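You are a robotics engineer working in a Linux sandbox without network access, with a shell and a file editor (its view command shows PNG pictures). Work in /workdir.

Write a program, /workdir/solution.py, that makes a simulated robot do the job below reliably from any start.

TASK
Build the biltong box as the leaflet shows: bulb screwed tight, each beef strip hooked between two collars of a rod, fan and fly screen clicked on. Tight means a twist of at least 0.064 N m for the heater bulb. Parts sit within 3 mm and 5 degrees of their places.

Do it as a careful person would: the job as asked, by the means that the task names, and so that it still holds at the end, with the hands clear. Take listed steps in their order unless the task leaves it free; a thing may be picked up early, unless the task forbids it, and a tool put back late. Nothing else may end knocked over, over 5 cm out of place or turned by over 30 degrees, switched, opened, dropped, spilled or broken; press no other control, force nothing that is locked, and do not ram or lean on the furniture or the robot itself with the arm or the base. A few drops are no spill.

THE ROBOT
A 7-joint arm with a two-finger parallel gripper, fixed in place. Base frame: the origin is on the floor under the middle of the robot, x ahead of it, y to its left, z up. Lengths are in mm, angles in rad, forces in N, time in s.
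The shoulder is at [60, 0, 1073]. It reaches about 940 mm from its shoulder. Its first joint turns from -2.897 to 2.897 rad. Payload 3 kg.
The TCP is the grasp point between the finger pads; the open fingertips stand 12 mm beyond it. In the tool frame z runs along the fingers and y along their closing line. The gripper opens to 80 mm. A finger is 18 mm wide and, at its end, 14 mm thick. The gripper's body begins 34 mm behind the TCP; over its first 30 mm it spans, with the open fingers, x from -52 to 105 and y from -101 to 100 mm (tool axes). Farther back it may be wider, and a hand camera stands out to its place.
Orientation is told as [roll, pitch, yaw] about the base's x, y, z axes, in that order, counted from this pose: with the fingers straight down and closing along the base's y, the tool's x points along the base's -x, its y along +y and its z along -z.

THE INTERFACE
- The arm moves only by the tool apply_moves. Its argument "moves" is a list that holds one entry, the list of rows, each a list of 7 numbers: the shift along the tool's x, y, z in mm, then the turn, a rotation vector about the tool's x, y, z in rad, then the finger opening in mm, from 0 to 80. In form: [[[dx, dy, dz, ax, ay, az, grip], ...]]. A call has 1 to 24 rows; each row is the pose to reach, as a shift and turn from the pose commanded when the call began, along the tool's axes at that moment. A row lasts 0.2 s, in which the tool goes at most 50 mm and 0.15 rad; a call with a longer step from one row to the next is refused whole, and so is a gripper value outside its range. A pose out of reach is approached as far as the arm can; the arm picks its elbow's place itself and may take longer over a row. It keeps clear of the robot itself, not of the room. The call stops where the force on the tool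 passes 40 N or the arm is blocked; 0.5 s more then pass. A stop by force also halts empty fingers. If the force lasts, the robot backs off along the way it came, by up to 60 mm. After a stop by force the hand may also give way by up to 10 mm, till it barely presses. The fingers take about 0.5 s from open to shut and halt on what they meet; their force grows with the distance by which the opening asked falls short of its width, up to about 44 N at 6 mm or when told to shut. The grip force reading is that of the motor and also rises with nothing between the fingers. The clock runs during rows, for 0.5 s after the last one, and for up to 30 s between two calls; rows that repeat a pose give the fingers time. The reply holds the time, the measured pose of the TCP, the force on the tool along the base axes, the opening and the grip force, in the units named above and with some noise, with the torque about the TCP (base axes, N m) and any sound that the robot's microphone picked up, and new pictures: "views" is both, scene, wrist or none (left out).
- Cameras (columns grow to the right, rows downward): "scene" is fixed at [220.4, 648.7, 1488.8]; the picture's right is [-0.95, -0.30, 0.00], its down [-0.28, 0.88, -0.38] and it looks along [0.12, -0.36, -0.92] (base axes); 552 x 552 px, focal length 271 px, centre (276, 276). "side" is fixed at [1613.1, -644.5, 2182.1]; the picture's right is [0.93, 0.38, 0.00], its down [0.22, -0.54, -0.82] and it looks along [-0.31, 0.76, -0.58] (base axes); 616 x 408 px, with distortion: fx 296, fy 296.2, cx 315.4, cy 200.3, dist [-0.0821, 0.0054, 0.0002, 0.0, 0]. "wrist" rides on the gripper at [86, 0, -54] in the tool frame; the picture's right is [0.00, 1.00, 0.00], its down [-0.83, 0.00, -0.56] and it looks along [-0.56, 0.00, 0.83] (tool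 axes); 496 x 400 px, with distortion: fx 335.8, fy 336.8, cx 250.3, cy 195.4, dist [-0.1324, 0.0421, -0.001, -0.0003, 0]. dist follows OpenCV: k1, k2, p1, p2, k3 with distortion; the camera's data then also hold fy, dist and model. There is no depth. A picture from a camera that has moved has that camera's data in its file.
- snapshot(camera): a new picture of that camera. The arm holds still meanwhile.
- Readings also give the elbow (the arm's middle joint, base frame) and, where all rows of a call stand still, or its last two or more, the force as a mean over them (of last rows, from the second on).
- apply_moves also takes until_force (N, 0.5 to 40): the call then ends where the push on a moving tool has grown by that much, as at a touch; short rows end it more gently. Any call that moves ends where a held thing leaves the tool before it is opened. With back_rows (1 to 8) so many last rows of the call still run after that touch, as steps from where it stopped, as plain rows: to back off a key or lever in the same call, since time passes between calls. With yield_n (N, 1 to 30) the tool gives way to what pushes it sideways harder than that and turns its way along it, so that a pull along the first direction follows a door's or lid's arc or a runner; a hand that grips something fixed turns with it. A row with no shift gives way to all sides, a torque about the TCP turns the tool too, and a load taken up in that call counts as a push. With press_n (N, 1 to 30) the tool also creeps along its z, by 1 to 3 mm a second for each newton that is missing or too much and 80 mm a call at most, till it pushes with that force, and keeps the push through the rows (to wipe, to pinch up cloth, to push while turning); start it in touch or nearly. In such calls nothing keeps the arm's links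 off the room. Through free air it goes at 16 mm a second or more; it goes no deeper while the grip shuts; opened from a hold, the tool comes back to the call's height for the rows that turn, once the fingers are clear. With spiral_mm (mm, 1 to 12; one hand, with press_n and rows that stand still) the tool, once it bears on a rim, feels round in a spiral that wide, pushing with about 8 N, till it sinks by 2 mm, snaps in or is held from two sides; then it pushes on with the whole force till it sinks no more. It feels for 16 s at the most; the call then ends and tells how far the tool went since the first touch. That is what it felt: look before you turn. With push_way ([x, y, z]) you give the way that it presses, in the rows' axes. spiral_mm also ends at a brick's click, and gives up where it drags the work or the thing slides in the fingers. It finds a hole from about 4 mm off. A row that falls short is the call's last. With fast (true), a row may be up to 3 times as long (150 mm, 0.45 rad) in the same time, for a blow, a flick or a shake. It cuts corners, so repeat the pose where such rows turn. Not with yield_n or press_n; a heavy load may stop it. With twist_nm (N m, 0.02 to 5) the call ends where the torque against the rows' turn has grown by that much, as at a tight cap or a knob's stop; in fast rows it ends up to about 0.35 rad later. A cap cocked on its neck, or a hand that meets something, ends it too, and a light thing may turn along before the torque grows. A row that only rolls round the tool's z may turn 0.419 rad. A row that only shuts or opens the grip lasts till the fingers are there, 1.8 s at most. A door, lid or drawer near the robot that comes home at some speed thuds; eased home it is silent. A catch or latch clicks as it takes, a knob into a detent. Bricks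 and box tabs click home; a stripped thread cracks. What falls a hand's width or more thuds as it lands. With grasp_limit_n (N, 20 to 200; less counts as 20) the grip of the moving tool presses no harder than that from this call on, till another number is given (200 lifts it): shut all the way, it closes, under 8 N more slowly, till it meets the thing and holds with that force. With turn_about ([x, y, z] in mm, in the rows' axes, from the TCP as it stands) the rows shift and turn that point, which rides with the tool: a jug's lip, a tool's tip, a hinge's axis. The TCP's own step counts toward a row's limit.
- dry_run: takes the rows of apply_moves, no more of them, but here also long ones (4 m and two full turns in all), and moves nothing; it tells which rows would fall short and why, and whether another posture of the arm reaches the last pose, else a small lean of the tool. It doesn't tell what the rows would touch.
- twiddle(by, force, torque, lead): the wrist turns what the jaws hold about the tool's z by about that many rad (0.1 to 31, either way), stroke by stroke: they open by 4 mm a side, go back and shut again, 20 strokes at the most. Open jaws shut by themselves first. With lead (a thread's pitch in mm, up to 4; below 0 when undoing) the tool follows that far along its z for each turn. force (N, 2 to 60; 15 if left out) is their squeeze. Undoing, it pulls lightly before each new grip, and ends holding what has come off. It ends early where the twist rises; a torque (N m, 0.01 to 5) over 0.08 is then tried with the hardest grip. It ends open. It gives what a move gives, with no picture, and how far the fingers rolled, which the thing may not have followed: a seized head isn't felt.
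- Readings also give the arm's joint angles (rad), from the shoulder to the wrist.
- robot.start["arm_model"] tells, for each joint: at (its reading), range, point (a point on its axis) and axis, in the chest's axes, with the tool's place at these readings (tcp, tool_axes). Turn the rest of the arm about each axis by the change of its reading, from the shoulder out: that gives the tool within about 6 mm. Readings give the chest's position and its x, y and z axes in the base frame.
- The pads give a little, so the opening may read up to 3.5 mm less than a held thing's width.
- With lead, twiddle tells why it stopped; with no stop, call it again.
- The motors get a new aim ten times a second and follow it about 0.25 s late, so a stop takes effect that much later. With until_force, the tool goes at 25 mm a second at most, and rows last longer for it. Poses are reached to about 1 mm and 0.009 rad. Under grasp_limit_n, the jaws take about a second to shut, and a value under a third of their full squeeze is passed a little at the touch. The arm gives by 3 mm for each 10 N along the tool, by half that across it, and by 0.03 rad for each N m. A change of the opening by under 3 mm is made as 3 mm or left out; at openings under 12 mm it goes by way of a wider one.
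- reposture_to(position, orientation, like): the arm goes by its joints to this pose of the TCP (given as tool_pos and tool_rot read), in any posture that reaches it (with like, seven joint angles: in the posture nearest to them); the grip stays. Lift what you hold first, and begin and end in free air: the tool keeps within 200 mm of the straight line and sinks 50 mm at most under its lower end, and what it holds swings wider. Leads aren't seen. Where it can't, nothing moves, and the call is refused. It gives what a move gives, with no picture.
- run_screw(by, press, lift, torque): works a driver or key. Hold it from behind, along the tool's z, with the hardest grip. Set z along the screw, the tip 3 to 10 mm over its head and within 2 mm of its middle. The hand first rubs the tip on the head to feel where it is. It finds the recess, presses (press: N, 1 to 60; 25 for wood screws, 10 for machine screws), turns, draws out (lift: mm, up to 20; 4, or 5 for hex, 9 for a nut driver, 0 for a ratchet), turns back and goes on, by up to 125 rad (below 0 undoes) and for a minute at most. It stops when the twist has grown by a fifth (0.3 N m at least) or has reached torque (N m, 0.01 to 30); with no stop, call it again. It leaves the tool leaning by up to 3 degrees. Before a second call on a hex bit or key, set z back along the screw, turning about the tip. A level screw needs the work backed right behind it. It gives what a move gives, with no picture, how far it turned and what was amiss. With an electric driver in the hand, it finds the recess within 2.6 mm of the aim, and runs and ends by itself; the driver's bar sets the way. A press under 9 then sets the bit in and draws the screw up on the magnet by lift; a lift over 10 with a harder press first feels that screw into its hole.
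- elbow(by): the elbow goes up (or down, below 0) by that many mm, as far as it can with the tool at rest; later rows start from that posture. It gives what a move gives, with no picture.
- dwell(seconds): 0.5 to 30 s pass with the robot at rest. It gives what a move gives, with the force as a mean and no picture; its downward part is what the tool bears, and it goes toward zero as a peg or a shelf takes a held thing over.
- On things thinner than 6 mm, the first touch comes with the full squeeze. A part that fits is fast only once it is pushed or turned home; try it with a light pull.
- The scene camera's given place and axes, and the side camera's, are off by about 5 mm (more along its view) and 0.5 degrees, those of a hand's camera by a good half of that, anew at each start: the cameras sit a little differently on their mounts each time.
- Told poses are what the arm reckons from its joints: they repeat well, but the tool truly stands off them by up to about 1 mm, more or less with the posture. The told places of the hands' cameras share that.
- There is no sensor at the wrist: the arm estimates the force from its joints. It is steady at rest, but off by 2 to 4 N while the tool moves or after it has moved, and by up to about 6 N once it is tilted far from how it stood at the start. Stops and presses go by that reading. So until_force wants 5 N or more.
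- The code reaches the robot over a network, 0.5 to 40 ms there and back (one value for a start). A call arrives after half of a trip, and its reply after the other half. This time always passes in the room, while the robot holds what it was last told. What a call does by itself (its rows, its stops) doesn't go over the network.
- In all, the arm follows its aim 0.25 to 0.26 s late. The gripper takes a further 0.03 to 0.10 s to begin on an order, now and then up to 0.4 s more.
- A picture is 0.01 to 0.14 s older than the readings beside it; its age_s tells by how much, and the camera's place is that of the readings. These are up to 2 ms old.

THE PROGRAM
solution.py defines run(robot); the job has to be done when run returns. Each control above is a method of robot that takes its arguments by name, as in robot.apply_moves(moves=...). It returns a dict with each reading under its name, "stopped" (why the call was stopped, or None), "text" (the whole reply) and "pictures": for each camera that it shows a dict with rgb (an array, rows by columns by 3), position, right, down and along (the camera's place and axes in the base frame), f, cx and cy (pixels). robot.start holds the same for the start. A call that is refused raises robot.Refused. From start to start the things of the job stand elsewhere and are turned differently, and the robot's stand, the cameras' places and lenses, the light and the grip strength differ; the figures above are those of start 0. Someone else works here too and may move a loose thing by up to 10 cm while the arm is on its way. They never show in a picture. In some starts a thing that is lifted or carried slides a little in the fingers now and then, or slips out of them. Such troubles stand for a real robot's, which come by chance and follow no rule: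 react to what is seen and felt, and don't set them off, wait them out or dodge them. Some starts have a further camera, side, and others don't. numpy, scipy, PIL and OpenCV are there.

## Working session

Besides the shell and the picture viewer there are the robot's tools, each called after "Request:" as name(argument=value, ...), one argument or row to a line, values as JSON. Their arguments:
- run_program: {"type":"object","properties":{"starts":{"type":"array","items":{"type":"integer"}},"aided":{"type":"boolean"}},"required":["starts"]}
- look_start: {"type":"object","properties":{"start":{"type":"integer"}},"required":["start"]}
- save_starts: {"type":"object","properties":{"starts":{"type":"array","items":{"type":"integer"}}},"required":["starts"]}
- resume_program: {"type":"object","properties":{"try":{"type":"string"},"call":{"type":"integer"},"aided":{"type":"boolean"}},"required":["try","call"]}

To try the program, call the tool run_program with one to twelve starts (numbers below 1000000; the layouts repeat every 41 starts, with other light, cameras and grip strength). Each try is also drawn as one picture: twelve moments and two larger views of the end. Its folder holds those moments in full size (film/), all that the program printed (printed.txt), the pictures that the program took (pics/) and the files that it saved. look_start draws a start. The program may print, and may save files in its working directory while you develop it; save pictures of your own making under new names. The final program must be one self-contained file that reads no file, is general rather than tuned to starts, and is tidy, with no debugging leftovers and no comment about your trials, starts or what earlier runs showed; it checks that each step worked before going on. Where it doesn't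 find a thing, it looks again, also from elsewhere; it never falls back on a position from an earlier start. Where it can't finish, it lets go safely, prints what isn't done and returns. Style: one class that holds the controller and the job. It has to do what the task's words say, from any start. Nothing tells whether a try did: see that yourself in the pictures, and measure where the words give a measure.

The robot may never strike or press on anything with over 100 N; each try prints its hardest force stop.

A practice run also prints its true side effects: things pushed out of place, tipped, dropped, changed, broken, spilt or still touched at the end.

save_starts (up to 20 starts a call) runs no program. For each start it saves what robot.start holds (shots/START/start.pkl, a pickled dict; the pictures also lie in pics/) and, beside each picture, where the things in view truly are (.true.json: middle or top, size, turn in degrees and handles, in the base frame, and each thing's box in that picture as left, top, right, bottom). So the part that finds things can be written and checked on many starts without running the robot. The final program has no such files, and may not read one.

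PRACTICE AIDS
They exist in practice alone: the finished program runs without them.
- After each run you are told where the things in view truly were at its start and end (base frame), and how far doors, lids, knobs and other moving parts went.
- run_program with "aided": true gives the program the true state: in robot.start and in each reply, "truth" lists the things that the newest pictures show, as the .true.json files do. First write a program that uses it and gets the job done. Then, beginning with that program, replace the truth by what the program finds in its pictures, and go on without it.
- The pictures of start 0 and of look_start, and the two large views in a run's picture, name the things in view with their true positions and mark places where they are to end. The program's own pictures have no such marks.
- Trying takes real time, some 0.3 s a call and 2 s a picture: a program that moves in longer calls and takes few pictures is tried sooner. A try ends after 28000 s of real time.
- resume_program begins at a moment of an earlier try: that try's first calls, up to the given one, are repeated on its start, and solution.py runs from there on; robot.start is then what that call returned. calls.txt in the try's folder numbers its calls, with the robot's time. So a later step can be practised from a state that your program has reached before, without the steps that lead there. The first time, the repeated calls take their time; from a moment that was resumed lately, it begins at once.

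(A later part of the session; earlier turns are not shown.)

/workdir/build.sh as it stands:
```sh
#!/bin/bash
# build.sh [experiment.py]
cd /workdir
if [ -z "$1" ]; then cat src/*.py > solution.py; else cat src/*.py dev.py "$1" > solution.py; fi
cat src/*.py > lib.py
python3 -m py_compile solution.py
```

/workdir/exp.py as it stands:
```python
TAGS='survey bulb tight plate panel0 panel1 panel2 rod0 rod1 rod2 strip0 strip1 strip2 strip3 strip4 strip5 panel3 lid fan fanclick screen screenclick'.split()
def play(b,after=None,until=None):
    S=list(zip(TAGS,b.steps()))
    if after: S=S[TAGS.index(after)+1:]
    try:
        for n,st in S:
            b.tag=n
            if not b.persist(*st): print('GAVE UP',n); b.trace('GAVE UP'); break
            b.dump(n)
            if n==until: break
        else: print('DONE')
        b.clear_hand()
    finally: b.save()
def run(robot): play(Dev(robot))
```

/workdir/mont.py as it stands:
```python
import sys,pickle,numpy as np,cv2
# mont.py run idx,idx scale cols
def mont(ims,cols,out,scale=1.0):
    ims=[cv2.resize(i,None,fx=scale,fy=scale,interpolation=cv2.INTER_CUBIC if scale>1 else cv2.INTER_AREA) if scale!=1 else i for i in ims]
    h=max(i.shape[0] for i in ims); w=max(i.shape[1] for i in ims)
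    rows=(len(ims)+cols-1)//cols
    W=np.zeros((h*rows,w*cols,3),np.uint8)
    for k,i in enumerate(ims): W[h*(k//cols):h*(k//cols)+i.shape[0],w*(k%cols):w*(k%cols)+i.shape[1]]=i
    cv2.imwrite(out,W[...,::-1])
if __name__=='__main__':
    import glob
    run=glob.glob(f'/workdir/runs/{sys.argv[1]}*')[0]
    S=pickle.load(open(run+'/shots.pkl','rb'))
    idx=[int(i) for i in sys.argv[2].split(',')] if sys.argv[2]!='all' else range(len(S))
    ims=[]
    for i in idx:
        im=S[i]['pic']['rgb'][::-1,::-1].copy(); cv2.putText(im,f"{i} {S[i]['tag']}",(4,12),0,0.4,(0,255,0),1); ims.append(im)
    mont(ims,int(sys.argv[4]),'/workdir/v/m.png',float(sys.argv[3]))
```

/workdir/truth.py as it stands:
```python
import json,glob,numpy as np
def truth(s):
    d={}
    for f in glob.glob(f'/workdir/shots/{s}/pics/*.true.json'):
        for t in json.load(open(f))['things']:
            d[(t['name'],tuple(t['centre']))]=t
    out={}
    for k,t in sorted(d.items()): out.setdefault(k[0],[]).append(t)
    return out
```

```bash
cd /workdir; cat lay.py; cat t13.py; cat off.py; cat S
```

```text
from off import *
def layout(s):
    T=truth(s); b=ctl(s)
    def away(p,loc):
        return p@spin(Z,np.pi*(abs(wrap(yaw_of(p)+loc-b.azimuth(p[:3,3])))>np.pi/2))
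    W=away(tp(T['white back panel'][0]),np.pi/2)
    ys=[carry(inverse(W),t['centre'])[1] for k in('notched end panel','clear front panel','white back panel') for t in T[k]]
    H=T['hooked beef strip']; S=away(pose([*np.mean([h['centre'][:2] for h in H],0),740],Z*H[0]['yaw']*DEG),0)
    R=T['hanging rod']; C=pose([*np.mean([h['centre'][:2] for h in R],0),740],Z*R[0]['yaw']*DEG)
    return b,dict(frame=tp(T['biltong box frame'][0])@shift(y=1.5),rack=W@shift(y=np.mean(ys)),lid=tp(T['biltong box lid'][0]),plate=tp(T['drip plate'][0]),stand=S,cradle=C),ys
HALF=dict(frame=(110,80),rack=(94.5,84),lid=(110,80),plate=(83,53),stand=(120,40),cradle=(111,50))
def drawlay(b,L,extra=(),tag=''):
    im=np.full((380,380,3),255,np.uint8); az=b.azimuth(L['frame'][:3,3]); R=inverse(pose([*b.shoulder[:2],740],Z*az))
    def px(p): q=carry(R,p); return np.c_[190-q[:,1]*.38,400-(q[:,0]-100)*.45*.38/.45-60].astype(np.int32)
    for r,c in ((803,(0,160,0)),(746,(0,0,200))):
        t=np.linspace(-1,1,60)+az; cv2.polylines(im,[px(np.c_[60+r*np.cos(t),r*np.sin(t),t])],False,c,1)
    for k,p in list(L.items())+list(extra):
        x,y=HALF[k]; col=(0,0,0) if p is L[k] else (255,0,0)
        cv2.polylines(im,[px(carry(p,[(x,y,0),(x,-y,0),(-x,-y,0),(-x,y,0)]))],True,col,1)
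        if k=='rack':
            for yy,w in((-60,64),(-20,64),(20,94),(60,94)): cv2.polylines(im,[px(carry(p,[(w,yy,0),(-w,yy,0)]))],False,(200,100,0) if p is L[k] else col,1)
        if k=='frame': cv2.polylines(im,[px(carry(p,[(88,69,0),(-88,69,0)]))],False,(200,100,0),2)
    cv2.putText(im,tag,(4,14),0,.5,(0,0,0),1); return im
if __name__=='__main__':
    ims=[]
    for s in range(20):
        b,L,ys=layout(s); r=lambda p:np.linalg.norm(p[:2,3]-b.shoulder[:2]); rel=lambda p,l:np.degrees(wrap(yaw_of(p)+l-b.azimuth(p[:3,3])))
        print(s,f"rack r {r(L['rack']):.0f} rel {rel(L['rack'],np.pi/2):.0f} az {np.degrees(b.azimuth(L['rack'][:3,3])):.0f}| frame r {r(L['frame']):.0f} rel {rel(L['frame'],np.pi/2):.0f} | stand r {r(L['stand']):.0f} rel {rel(L['stand'],0):.0f} | plate r {r(L['plate']):.0f} lid r {r(L['lid']):.0f} rods r {r(L['cradle']):.0f}",np.round(ys))
        ims.append(drawlay(b,L,tag=str(s)))
    mont(ims,5,'v/m.png')
from off import *
b=state('030_start1/state_plate*'); b.trace=lambda *a: None
print({k:fmt(v) for k,v in b.place.items() if k in('rack','frame','lid')})
G=[b.seated(k,GRASPS[k],either_way(s),16) for k,_,s in PANELS]
print([[ (g[0,3].round().item(),round(np.degrees(np.arccos(-g[2,2]))),round(c)) for c,g in G[i] if c<np.inf][:12] for i in (2,)])
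R=b.place['rack']
outline = np.vstack([skin(low, np.minimum(high, [np.inf, np.inf, 30])) for low, high in b.bulk['rack']])
for x,y,t in itertools.product((-20,0,20),(-42,-31,-21),(-24,-12,0,12,24)):
    P=R@pose((x,y,0),Z*t*DEG); b.place['rack']=P
    c=[b.best_grasp(k,P@shift(y=s),g,18)[0] for (k,s,_),g in zip(PANELS[2:],G[2:])]
    if max(c)<np.inf: print(x,y,t,round(b.gap(carry(P,outline),('rack',))),np.round(c))
from lib import *
import pickle,glob
from mont import mont
from truth import truth
from scipy.optimize import minimize
np.set_printoptions(precision=2,suppress=True,linewidth=170)
def fmt(p): return f"{p[:3,3].round(2)} yaw {np.degrees(yaw_of(p)):.2f} z {p[:3,2].round(4).tolist()}"
class R: pass
def ctl(start):
    r=R(); r.start=pickle.load(open(f'/workdir/shots/{start%41 if start%41<20 else 0}/start.pkl','rb')); return BiltongBox(r)
def openrun(pat):
    d=sorted(glob.glob(f'/workdir/runs/{pat}*'))[0]; st=int(d.split('start')[-1]); b=ctl(st)
    S=pickle.load(open(d+'/shots.pkl','rb')); V=[b.view_of(s['pic'],s.get('opening',80)) for s in S]
    for v,s in zip(V,S): v['tag']=s['tag']; v['shot']=s
    if 'fix' in S[-1]: b.camera_fix=S[-1]['fix']
    return b,V,st
def tp(t): return pose([*t['centre'][:2],740],Z*t['yaw']*DEG)
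def draw(b,v,items,scale=2,crop=False):
    im=cv2.resize(v['rgb'].astype(np.uint8),None,fx=scale,fy=scale,interpolation=cv2.INTER_CUBIC); al=[]
    for shape,where in items:
        pts=b.visible_edges(shape,where,v)[0]
        if not len(pts): continue
        m=b.match_edges(shape,where,v,1.5); px=b.project(v,carry(where,pts)); ok=(m['weight']>0)&(np.abs(np.sum(px*m['normal'],1)-m['goal'])<0.9); al.append(px)
        for p,o in zip(px,ok): cv2.circle(im,tuple(np.round(((p+.5)*scale-.5)*16).astype(int)),14,(0,255,0) if o else (255,0,255),-1,cv2.LINE_AA,4)
    if crop and al:
        c=(np.vstack(al).max(0)+np.vstack(al).min(0))/2*scale; x=int(np.clip(c[0]-crop/2,0,im.shape[1]-crop)); y=int(np.clip(c[1]-crop/2,0,im.shape[0]-crop)); im=im[y:y+crop,x:x+crop]
    return im[::-1,::-1].copy()
def dims(b,build,x0,where,views,free=(30,30,0,0,0,.5),span=3.0,rounds=3):
    x=np.array(x0,float)
    def score(x,w,sig):
        sh=build(*x); t=n=0
        for v in views:
            m=b.match_edges(sh,w,v,2.5)
            if m:
                r=np.sum(b.project(v,carry(w,m['points']))*m['normal'],1)-m['goal']; t+=np.sum(m['weight']*np.exp(-.5*(r/sig)**2)); n+=len(r)
        return t/max(n,1)
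    for k in range(rounds):
        where,q=b.fit(build(*x),where,views,free,4)
        for i in range(len(x)):
            g=np.linspace(-1,1,13)*span/2.5**k; sc=[score(x+d*np.eye(len(x))[i],where,1.0) for d in g]; x[i]+=g[np.argmax(sc)]
    where,q=b.fit(build(*x),where,views,free,3)
    return x,where,q
def state(pat):
    p=sorted(glob.glob('/workdir/runs/'+pat))[-1]; st=int(p.split('start')[-1].split('/')[0]); b=ctl(st); b.__dict__.update(pickle.load(open(p,'rb'))); return b
#!/usr/bin/env python3
# S run [start,..] : one line per step
import sys,glob,re
for d in sorted(glob.glob(f'/workdir/runs/{sys.argv[1]}*'),key=lambda d:int(d.split('start')[-1])):
    if len(sys.argv)>2 and d.split('start')[-1] not in sys.argv[2].split(','): continue
    print('==',d.split('/')[-1]); out=[]
    for l in open(d+'/log.txt'):
        m=re.match(r'\[(\d+) p(-?\d+)\] (.*)',l)
        if not m: continue
        t=m[3]; w=t.split()
        v=re.search(r'\[([^\]]*)\]',t); v=[float(x) for x in v[1].split()] if v and re.fullmatch(r'[-\d. e+]*',v[1]) else None
        if w[0]=='DUMP': print(' ',w[1]+'@'+m[1],' '.join(out)); out=[]
        elif w[0]=='chose': out.append(f'c{float(w[2]):.0f}')
        elif w[0]=='took': out.append('g'+re.search(r'op \S+ (\d+)',t)[1])
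        elif w[0]=='sits': out.append(f'sits{w[2]}({",".join(f"{x:.0f}" for x in v)})p{m[2]}')
        elif w[0] in('seat','mouth'): out.append(f'{w[0]}{float(w[2]):.1f}')
        elif w[0] in('bottom','down','hung','touch'): out.append(f'{w[0]}{float(w[1]):.1f}')
        elif w[0]=='pushed': out.append(f'pushed{float(w[1]):.1f}/{v[2]:.0f}N')
        elif w[0]=='held':
            if abs(float(w[4]))>1.6 or abs(float(w[5]))>2.3 or float(w[3])<0.4: out.append(f'HELD({w[2]},{w[3]},{w[4]},{w[5]})p{m[2]}')
        elif w[0]=='shove':
            if v and any(v) or 'yaw' not in t or abs(float(re.search(r'yaw (\S+)',t)[1]))>1: out.append('SHOVE '+w[1]+' '+w[2]+str(v)+(re.search(r'yaw (\S+)',t) or [0,''])[1])
        elif w[0]=='tw':
            if 'stopped' in t: out.append('tw'+re.search(r'rolled: (\S+)',t)[1])
        elif w[0] in('missed','TROUBLE','GAVE','NOTE','unhook','hook') and not (w[0]=='hook' and w[1]!='on'): out.append(f'<{m[1]} p{m[2]} '+t[:95].strip()+'>')
        elif w[0]=='calibrated': out.append('cal'+w[1])
        elif w[0]=='red': out.append('red'+str(v))
    if out: print('  ...',' '.join(out))
```

```bash
cd /workdir; ./build.sh exp.py; python3 lay.py; python3 t13.py; ./S 030
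```

```text
0 rack r 773 rel -13 az 64| frame r 680 rel -14 | stand r 747 rel 22 | plate r 650 lid r 598 rods r 488 [-120.  -80.  -40.   -0.]
1 rack r 792 rel -6 az 69| frame r 683 rel -7 | stand r 700 rel 27 | plate r 640 lid r 614 rods r 493 [-119.  -80.  -39.    0.]
2 rack r 733 rel -42 az 76| frame r 567 rel -10 | stand r 619 rel 20 | plate r 567 lid r 535 rods r 372 [-120.  -81.  -40.    0.]
3 rack r 739 rel -34 az 67| frame r 610 rel -178 | stand r 666 rel 31 | plate r 694 lid r 557 rods r 442 [-121.  -80.  -40.    0.]
4 rack r 871 rel -51 az 74| frame r 740 rel 168 | stand r 704 rel 10 | plate r 764 lid r 736 rods r 535 [-120.  -79.  -39.    0.]
5 rack r 859 rel -24 az 26| frame r 741 rel 158 | stand r 693 rel 13 | plate r 671 lid r 704 rods r 534 [-119.  -79.  -39.    0.]
6 rack r 785 rel -48 az 64| frame r 670 rel 0 | stand r 709 rel 30 | plate r 647 lid r 578 rods r 473 [-119.  -80.  -40.    0.]
7 rack r 769 rel -28 az 70| frame r 563 rel 13 | stand r 606 rel 27 | plate r 560 lid r 534 rods r 366 [-119.  -79.  -40.   -0.]
8 rack r 676 rel -5 az 67| frame r 506 rel -1 | stand r 628 rel 30 | plate r 611 lid r 523 rods r 348 [-120.  -81.  -40.    0.]
9 rack r 649 rel 12 az 63| frame r 554 rel 0 | stand r 666 rel 40 | plate r 603 lid r 487 rods r 367 [-120.  -80.  -41.    0.]
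10 rack r 653 rel -30 az -27| frame r 502 rel 5 | stand r 641 rel 35 | plate r 527 lid r 418 rods r 300 [-120.  -80.  -40.    0.]
11 rack r 781 rel -12 az 72| frame r 583 rel -13 | stand r 650 rel 25 | plate r 674 lid r 562 rods r 422 [-120.  -80.  -40.    0.]
12 rack r 800 rel -26 az 69| frame r 616 rel -18 | stand r 630 rel 18 | plate r 584 lid r 596 rods r 424 [-120.  -80.  -40.    0.]
13 rack r 734 rel -9 az 26| frame r 573 rel -7 | stand r 589 rel 20 | plate r 546 lid r 548 rods r 351 [-119.  -79.  -40.    0.]
14 rack r 700 rel -27 az 17| frame r 493 rel 105 | stand r 639 rel 40 | plate r 534 lid r 433 rods r 297 [-120.  -80.  -40.    0.]
15 rack r 794 rel -19 az 65| frame r 594 rel -162 | stand r 683 rel 25 | plate r 619 lid r 605 rods r 405 [-120.  -79.  -39.   -0.]
16 rack r 654 rel -26 az 66| frame r 537 rel -164 | stand r 669 rel 33 | plate r 603 lid r 486 rods r 360 [-120.  -80.  -40.    0.]
17 rack r 782 rel -15 az 65| frame r 644 rel 1 | stand r 715 rel 24 | plate r 662 lid r 626 rods r 462 [-120.  -80.  -40.    0.]
18 rack r 872 rel -25 az 69| frame r 671 rel -96 | stand r 666 rel 16 | plate r 673 lid r 750 rods r 478 [-120.  -79.  -40.    0.]
19 rack r 669 rel -28 az 26| frame r 541 rel -6 | stand r 610 rel 28 | plate r 571 lid r 516 rods r 324 [-120.  -80.  -40.    0.]
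{'frame': '[474.46 542.49 739.6 ] yaw -44.35 z [0.0, 0.0, 1.0]', 'rack': '[348.9  738.58 739.6 ] yaw -27.33 z [0.0, 0.0, 1.0]', 'lid': '[167.41 603.82 739.6 ] yaw 131.44 z [0.0, 0.0, 1.0]'}
[[(0.0, 24, 15), (0.0, 24, 15), (0.0, 32, 19), (0.0, 32, 19), (35.0, 32, 26), (-35.0, 32, 26)]]
-20 -42 -12 3 [20.  4.]
-20 -42 24 -6 [20.  4.]
-20 -31 -12 13 [32.  4.]
-20 -31 24 -4 [39.  4.]
-20 -21 -12 23 [39.  4.]
0 -42 -12 10 [20.  4.]
0 -42 24 -8 [20.  4.]
0 -31 -12 15 [32.  4.]
0 -31 24 -5 [32.  4.]
20 -42 -12 -8 [20.  4.]
20 -42 24 -12 [20.  4.]
20 -31 -12 -4 [32.  4.]
20 -31 24 -12 [20.  4.]
20 -21 24 -12 [39.  4.]
== 030_start0
  survey@57 cal0.88 red[0.27, 0.62]
  bulb@80 c1 g17 seat-0.4 sits0.95(0,0,-0)p22
  tight@149 tw0.175 tw0.035 tw0.035 sits0.95(-0,-0,-0)p24
  plate@185 c18 g43 seat0.2 g44 seat-0.2 sits0.88(-0,0,0)p30
  panel0@222 c2 SHOVE rack 37.82[0.0, -21.0, 0.0]-8.00 g44 mouth0.4 mouth0.4 mouth0.6 mouth0.6 bottom0.3 sits0.47(0,0,-0)p34
  panel1@246 c2 g44 bottom0.3 sits0.53(0,-0,-1)p38
  panel2@271 c12 g43 bottom-0.0 sits0.61(-0,0,1)p42
  rod0@293 c2 g44 SHOVE cradle 26.58[-0.0, 21.0, 0.0]8.00 seat-0.1 sits0.83(0,1,-0)p46
  rod1@315 c2 g44 seat-0.1 sits0.76(0,-0,-2)p50
  rod2@337 c5 g44 HELD(0.52,0.53,3.13,2.55)p52 seat-3.5 sits0.65(0,-1,-2)p54
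  strip0@367 c21 c21 g44 hung-0.1 sits0.47(-0,1,-0)p59
  strip1@397 c21 c21 g43 HELD(0.43,0.46,2.37,-1.91)p62 hung-2.6 sits0.6(0,0,-0)p64
  strip2@427 c3 c3 g44 hung-0.1 sits0.41(-0,1,0)p69
  strip3@457 c2 c2 g43 hung0.4 sits0.7(0,1,-0)p74
  strip4@487 c7 c7 g44 HELD(0.48,0.49,2.88,-3.01)p77 hung-3.2 sits0.58(-1,1,-0)p79
  strip5@517 c19 c19 g44 hung0.1 sits0.7(-0,1,0)p84
  panel3@541 c4 g44 bottom0.3 sits0.7(0,-0,-0)p88
  lid@573 c1 <549 p90 missed lid stopped in row 13: the force on the tool changed by as much as was asked; the comman> c1 c1 g43 seat1.0 sits0.74(1,-0,-1)p95
  fan@593 c1 g44 seat1.5 sits0.78(0,0,1)p99
  fanclick@610 touch1.6 <609 p100 NOTE None heard: snap> pushed0.4/20N
  screen@630 c0 g44 seat1.7 sits0.92(-1,0,1)p104
  screenclick@645 touch1.0 <644 p105 NOTE None heard: snap> pushed-0.3/13N
== 030_start1
  survey@42 cal0.88 red[0.28, 0.64]
  bulb@65 c0 g16 seat-0.2 sits1.0(0,0,-1)p17
  tight@134 tw0.314 tw0.0 tw0.0 sits0.97(-0,0,-1)p19
  plate@170 c8 g44 seat0.1 g43 seat-0.8 sits0.85(0,-0,0)p25
  panel0@194 c2 SHOVE rack infNone g44 bottom0.3 sits0.53(0,-0,-0)p29
  panel1@218 c3 SHOVE rack infNone g43 bottom-0.5 sits0.57(0,-0,-1)p33
  ... <224 p35 TROUBLE the back panel there is no room to take hold of the white> <231 p37 TROUBLE the back panel there is no room to take hold of the white> <238 p39 TROUBLE the back panel there is no room to take hold of the white> <245 p41 TROUBLE the back panel there is no room to take hold of the white> <252 p43 TROUBLE the back panel there is no room to take hold of the white> <253 p43 GAVE UP>
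== 030_start2
  survey@42 cal0.86 red[0.24, 0.61]
  bulb@65 c0 g19 HELD(0.24,0.96,4.62,0.06)p16 seat-1.3 sits0.92(-0,-0,-1)p17
  tight@134 tw0.175 tw0.035 tw0.035 sits0.97(-0,0,-1)p19
  plate@173 c14 g25 seat-0.1 g24 seat6.9 seat-0.9 sits0.87(0,-0,0)p25
  panel0@197 c1 g24 bottom0.3 sits0.51(0,-0,-0)p29
  panel1@221 c2 g25 bottom0.3 sits0.58(0,-0,-0)p33
  panel2@245 c3 g24 bottom3.6 sits0.45(0,0,0)p37
  rod0@265 c2 g24 seat-1.0 sits0.78(0,-1,-2)p41
  rod1@285 c2 g24 seat-0.1 sits0.77(0,-1,-1)p45
  rod2@305 c9 g24 seat-0.3 sits0.67(0,-0,-1)p49
  strip0@335 c22 c22 g25 hung0.3 sits0.52(-0,1,0)p54
  strip1@365 c21 c21 g24 hung0.7 sits0.67(-1,1,0)p59
  strip2@395 c3 c3 g25 hung0.3 sits0.57(-1,1,0)p64
  strip3@425 c2 c2 g25 hung0.3 sits0.69(-1,1,0)p69
  strip4@455 c3 c3 g25 hung0.1 sits0.59(-0,0,0)p74
  strip5@485 c2 c2 g25 hung0.1 sits0.73(-0,1,0)p79
  panel3@509 c3 g24 bottom-0.3 sits0.66(0,0,0)p83
  lid@529 c1 g25 seat0.9 sits0.74(-0,-0,0)p87
  fan@549 c1 g25 seat1.2 sits0.74(0,-0,1)p91
  fanclick@563 touch2.0 <562 p92 NOTE None heard: snap> pushed0.7/18N
  screen@583 c12 g24 HELD(0.84,0.84,2.02,-0.33)p94 seat0.2 sits0.9(-1,-0,2)p96
  screenclick@598 touch1.8 <597 p97 NOTE None heard: snap> pushed0.4/20N
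== 030_start3
  survey@42 cal0.83 red[0.62, 0.25]
  bulb@65 c1 g17 seat-0.3 sits0.95(-0,-0,-0)p17
  tight@134 tw0.314 tw0.035 tw0.035 sits0.95(-0,-0,-0)p19
  plate@155 c8 g30 seat-0.5 sits0.72(0,-0,1)p23
  panel0@179 c2 g30 bottom0.2 sits0.53(-0,-0,0)p27
  panel1@203 c2 g30 bottom0.1 sits0.52(1,-0,-0)p31
  panel2@228 c4 g30 bottom-0.0 sits0.75(-0,-0,1)p35
  rod0@251 c2 g29 SHOVE cradle 37.86[-0.0, 42.0, 0.0]-16.00 seat0.0 sits0.79(-0,0,-2)p39
  rod1@273 c2 g30 seat0.1 sits0.83(-0,0,-2)p43
  rod2@295 c7 g30 seat0.1 sits0.72(0,-0,-1)p47
  strip0@324 c22 c22 g30 hung-0.2 sits0.59(-0,1,1)p52
  strip1@353 c22 c22 g29 hung-0.5 sits0.56(-1,1,0)p57
  strip2@382 c3 c3 g30 hung-0.1 sits0.44(-1,1,1)p62
  strip3@411 c3 c3 g30 hung-0.2 sits0.55(-1,1,1)p67
  strip4@440 c3 c3 g30 hung-0.3 sits0.36(-1,0,-0)p72
  strip5@469 c3 c3 g29 hung-0.2 sits0.61(-1,1,0)p77
  panel3@494 c4 g30 bottom0.2 sits0.74(-0,-0,0)p81
  lid@514 c1 g29 seat1.3 sits0.72(-0,-1,-0)p85
  fan@534 c1 g30 seat1.5 sits0.72(1,-0,0)p89
  fanclick@550 touch1.6 <549 p90 NOTE None heard: snap> pushed0.4/18N
  screen@579 c1 g30 HELD(0.84,0.84,1.62,0.66)p92 seat6.5 seat3.3 sits0.9(-1,-1,1)p96
  screenclick@596 touch0.9 <595 p97 NOTE None heard: snap> pushed-0.4/21N
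```

View /workdir/start0/pics/000_scene.png

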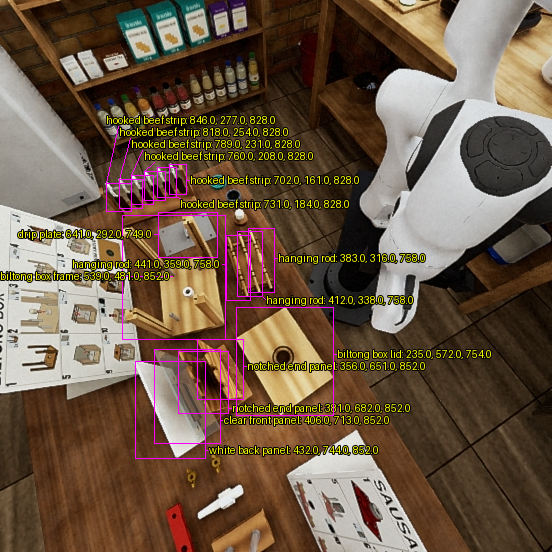

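View /workdir/v/m.png

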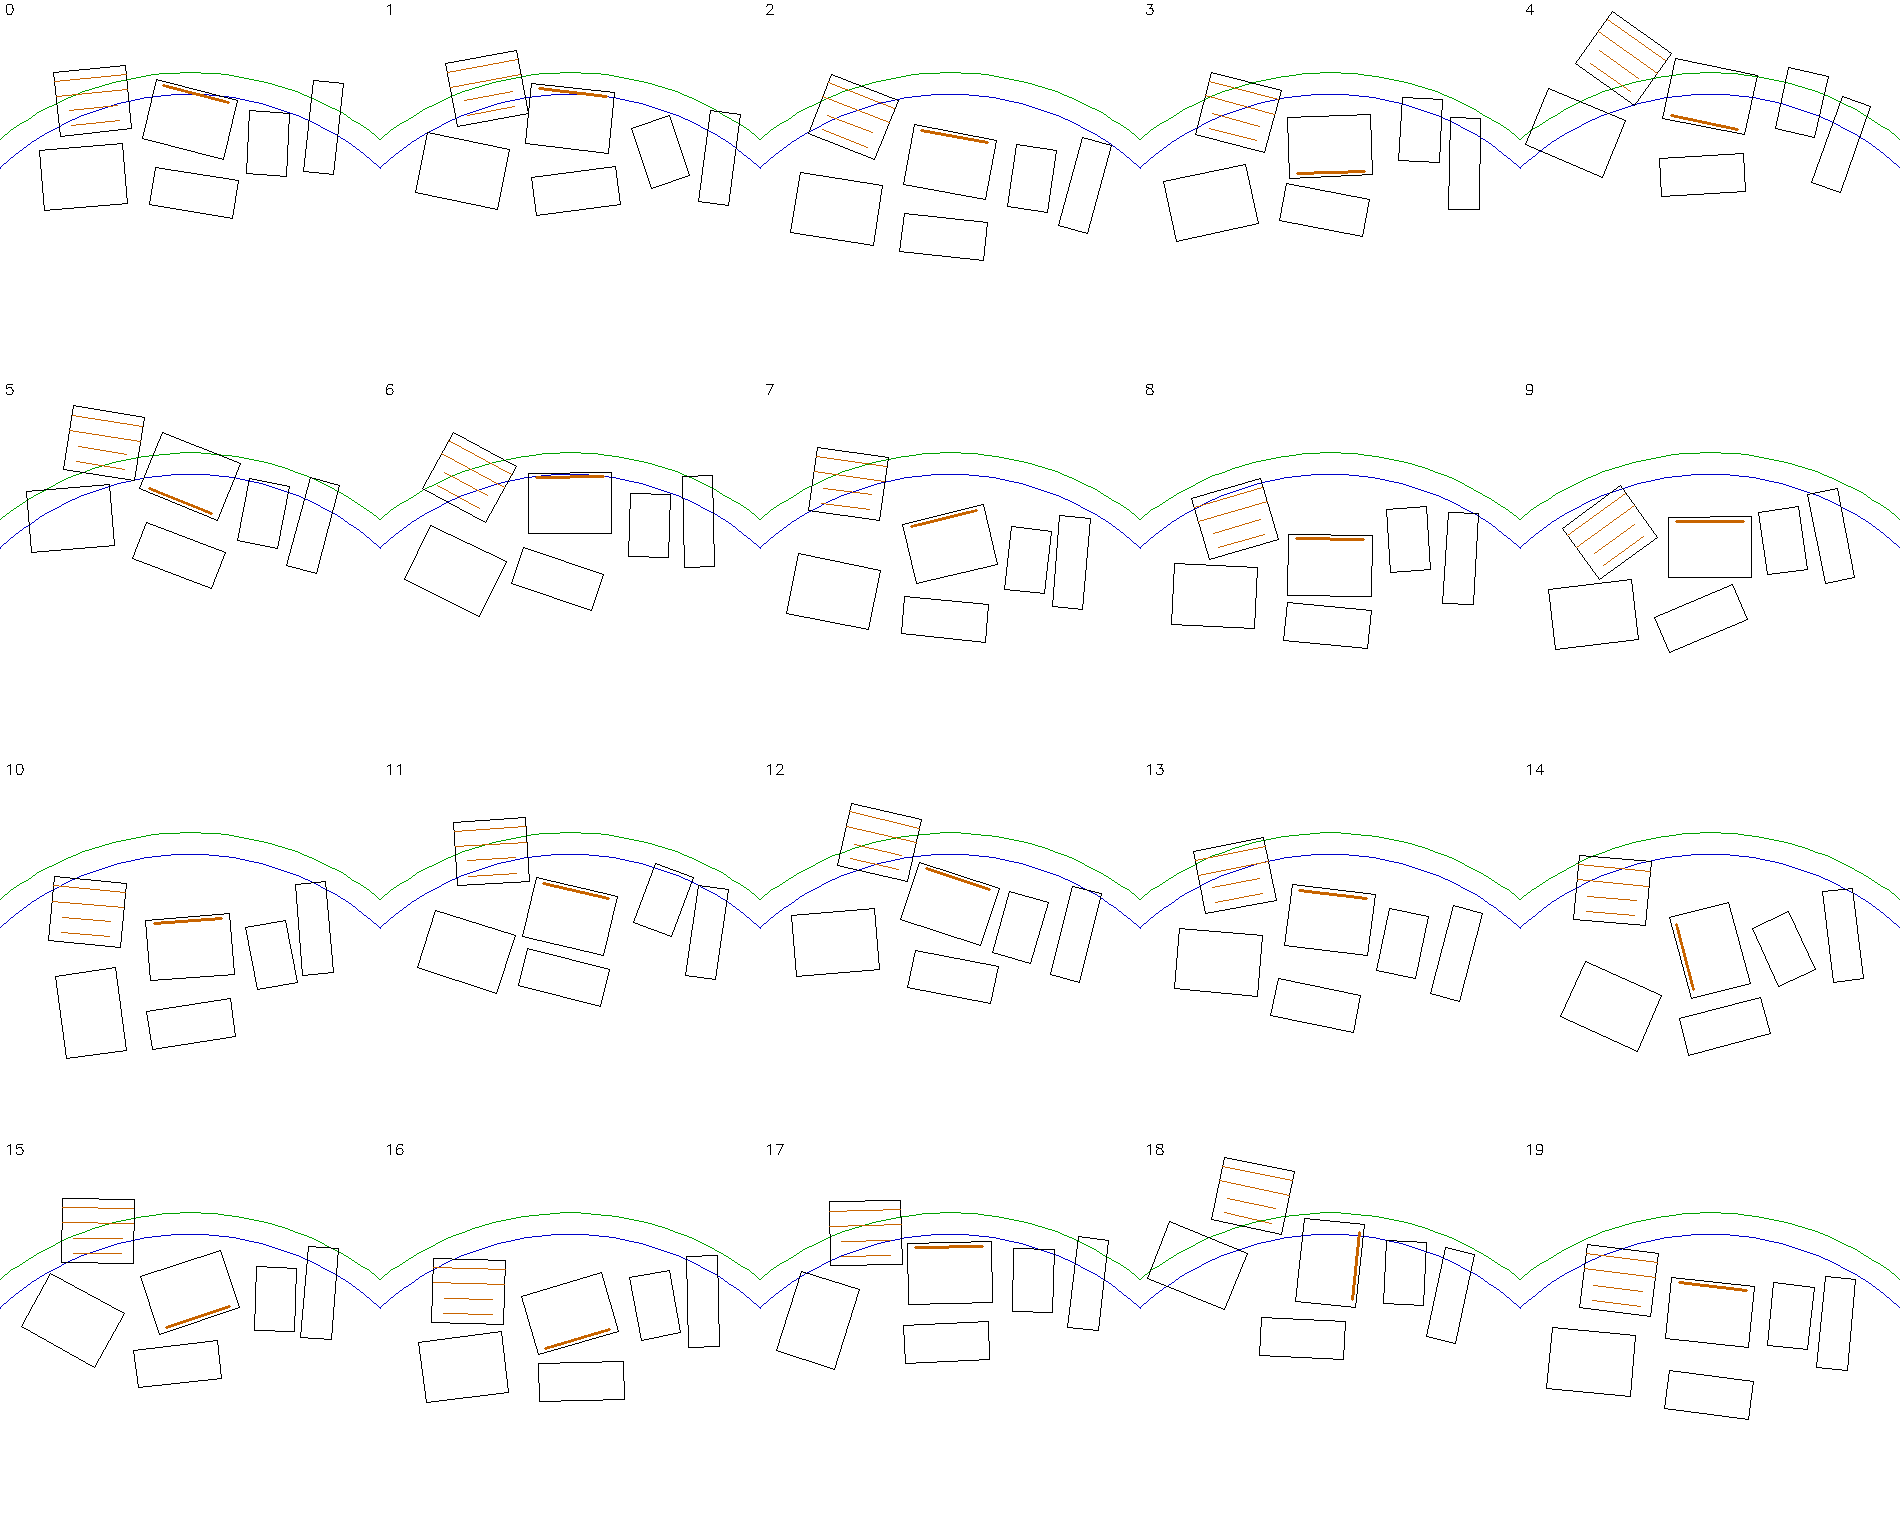

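```bash
cd /workdir; ls -la t*.py | head -30; cat t9.py; cat t12.py; cat truth.py
```

```text
-rw-r--r-- 1 agent agent 1516 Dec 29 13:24 t1.py
-rw-r--r-- 1 agent agent  505 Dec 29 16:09 t10.py
-rw-r--r-- 1 agent agent  599 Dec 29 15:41 t11.py
-rw-r--r-- 1 agent agent  511 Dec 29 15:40 t12.py
-rw-r--r-- 1 agent agent  766 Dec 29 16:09 t13.py
-rw-r--r-- 1 agent agent 1407 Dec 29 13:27 t2.py
-rw-r--r-- 1 agent agent 1365 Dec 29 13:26 t3.py
-rw-r--r-- 1 agent agent 1370 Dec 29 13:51 t4.py
-rw-r--r-- 1 agent agent 1519 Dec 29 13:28 t5.py
-rw-r--r-- 1 agent agent 2416 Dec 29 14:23 t6.py
-rw-r--r-- 1 agent agent  853 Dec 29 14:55 t7.py
-rw-r--r-- 1 agent agent  347 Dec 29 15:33 t8.py
-rw-r--r-- 1 agent agent 1216 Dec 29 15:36 t9.py
-rw-r--r-- 1 agent agent 2714 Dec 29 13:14 tl.py
-rw-r--r-- 1 agent agent  305 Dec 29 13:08 truth.py
from off import *
b,V,st=openrun('027')
R=V[24]['shot']['place']['rack']
def rack(hx,hy,h,bx,g,w,bh):
    bars=[top_face((-bx,y+g,0),(bx,y+w,bh)) for y in (-60,-20,20,60)]+[top_face((-bx,y-w,0),(bx,y-g,bh)) for y in (-60,-20,20,60)]
    return model(top_face((-hx,-hy,0),(hx,hy,h)),*bars,colour=WOOD,solids=[((-bx,y-w,h),(bx,y+w,bh)) for y in (-60,-20,20,60)])
x,w,q=dims(b,rack,[75,85,10.4,50,2.6,11.9,41],R@shift(-1,3),[V[24],V[25],V[29]],span=2,rounds=4)
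print(x,fmt(inverse(R)@w),q)
ims=[draw(b,V[i],[(rack(*x),w)],2,520) for i in (24,25,29)]
b,V,st=openrun('028')
vs=[(i,v) for i,v in enumerate(V) if v['shot']['load'] is None and 'screen' in v['shot']['place'] and 'fan' not in v['shot']['place']]
print([i for i,v in vs])
S=vs[-1][1]['shot']['place']['screen']
def scr(r,h,ri,r2): return model(barrel(0*Z,h*Z,r,1),ring(h*Z,r2,1,rim=True),ring(0*Z,r,1,rim=True,face=-Z)[:,[0,1,2,6,7,8,3,4,5,9,10,11]],ring(0*Z,r,1,rim=True,face=-Z),colour=TEAL,period=0)
x,w,q=dims(b,scr,[26.8,13.1,20,26.8],S,[v for i,v in vs],free=(30,30,0,0,0,0),span=2,rounds=4); print(x,fmt(w),q)
ims+=[draw(b,v,[(scr(*x),w)],3,520) for i,v in vs[-1:]]
ims+=[draw(b,V[i],[],1.3)[:,:520] for i in (len(V)-4,len(V)-2)]
mont(ims,3,'v/m.png')
from off import *
from lay import layout
ims=[]
for run in ['029_start1','029_start0']:
    b,V,st=openrun(run); k=[i for i,v in enumerate(V) if 'bulb' in v['shot']['place']][0]; F=V[k]['shot']['place']['frame']; b.table=740
    R=layout(st)[1]['rack']; vs=V[:1]+V[k-5:k]; sh=b.shapes['rack']
    f,q=b.fit(sh,R,vs,(30,30,0,0,0,.5),5); print(fmt(R),fmt(f),q)
    for c in b.candidates(sh,vs,F[:3,3],480,2.5): print('   ',fmt(c))
    ims+=[draw(b,V[i],[(sh,f)],2,460) for i in (0,k-2,k-1)]
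mont(ims,3,'v/m.png')
import json,glob,numpy as np
def truth(s):
    d={}
    for f in glob.glob(f'/workdir/shots/{s}/pics/*.true.json'):
        for t in json.load(open(f))['things']:
            d[(t['name'],tuple(t['centre']))]=t
    out={}
    for k,t in sorted(d.items()): out.setdefault(k[0],[]).append(t)
    return out
```

```bash
cd /workdir; grep -h "chose\|took" runs/030_start0/log.txt | grep -i "end\|white\|clear" | cut -c1-200; grep -h "mouth\|bottom" runs/030_start0/log.txt | cut -c1-160 | head -8; python3 - <<'E'
from truth import truth
T=truth(4)
for k,v in T.items(): print(k,len(v),v[0]['centre'],v[0].get('size'),v[0].get('yaw'))
E
python3 - <<'E'
import sys; sys.path.insert(0,'/workdir')
from mont import mont
import cv2,glob
ims=[]
for s in (4,5,18):
    f=[x for x in glob.glob(f'/workdir/shots/{s}/pics/*scene*.png')][0]
    ims.append(cv2.imread(f)[:,:,::-1].copy())
mont(ims,3,'/workdir/v/m.png')
E
```

```text
[191 p32] chose end 2.12 [  0.   0. 203.] yaw -0.00 z [0.0, 0.0, -1.0]
[195 p32] took end z 203.3 F [1.  1.1 1.5] T [-0.01  0.12  0.29] op 3.7 44.0  
[228 p36] chose end 2.33 [  0.   0. 203.] yaw -0.00 z [0.0, 0.0, -1.0]
[232 p36] took end z 203.3 F [0.7 1.  1.3] T [ 0.08 -0.08  0.52] op 3.9 44.1  
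[252 p40] chose white 12.27 [ 35.   0. 203.] yaw 180.00 z [-0.1392, 0.0, -0.9903]
[257 p40] took white z 202.8 F [0.5 0.1 0.4] T [0.16 0.12 0.24] op 3.7 43.7  
[523 p86] chose clear 3.71 [  0.   0. 203.] yaw -0.00 z [0.0, 0.0, -1.0]
[527 p86] took clear z 203.3 F [ 0.6  0.  -0.5] T [0.2  0.2  0.31] op 3.7 44.3  
[203 p33] mouth 0 0.38 z 415.7 F [0.3 1.8 0.5] T [-0.11  0.04  0.16] op 3.7 44.0 stopped in row 7: the force on the 
[206 p33] mouth 1 0.38 z 415.7 F [ 0.5  1.2 -0.1] T [0.03 0.07 0.1 ] op 3.7 43.8 stopped in row 4: the force on the 
[209 p33] mouth 2 0.58 z 415.9 F [ 1.2 -1.4  0.8] T [0.28 0.24 0.09] op 3.7 43.5 stopped in row 4: the force on the 
[212 p33] mouth 3 0.58 z 415.9 F [-0.9  0.2  0.5] T [ 0.13 -0.2   0.05] op 3.7 44.1 stopped in row 4: the force on the 
[217 p33] bottom 0.28 z 215.6 F [0.4 0.2 2. ] T [0.18 0.3  0.08] op 3.7 43.9 stopped in row 9: the force on the 
[241 p37] bottom 0.26 z 215.5 F [-1.   0.4  1.4] T [0.07 0.1  0.25] op 3.9 44.0 stopped in row 10: the force on th 
[266 p41] bottom -0.01 z 214.9 F [0.2 2.6 0.9] T [-0.06  0.2   0.45] op 3.9 44.0 stopped in row 11: the force on th 
[536 p87] bottom 0.29 z 215.6 F [-0.2  0.8  1.8] T [-0.05 -0.22  0.2 ] op 3.7 44.5 stopped in row 9: the force on the 
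biltong box frame 1 [447.0, 633.0, 852.0] [220.0, 163.0, 224.0] 137.0
biltong box lid 1 [94.0, 735.0, 754.0] [220.0, 160.0, 28.0] -54.0
clear front panel 1 [323.0, 843.0, 852.0] [189.0, 4.0, 200.0] -67.0
drip plate 1 [644.0, 493.0, 749.0] [166.0, 106.0, 19.0] 46.0
hanging rod 3 [305.0, 435.0, 758.0] [222.0, 14.0, 14.0] -28.0
hooked beef strip 6 [602.0, 286.0, 828.0] [24.0, 19.0, 120.0] 39.0
notched end panel 2 [249.0, 812.0, 852.0] [129.0, 4.0, 200.0] -67.0
white back panel 1 [359.0, 859.0, 852.0] [189.0, 4.0, 200.0] -67.0
```

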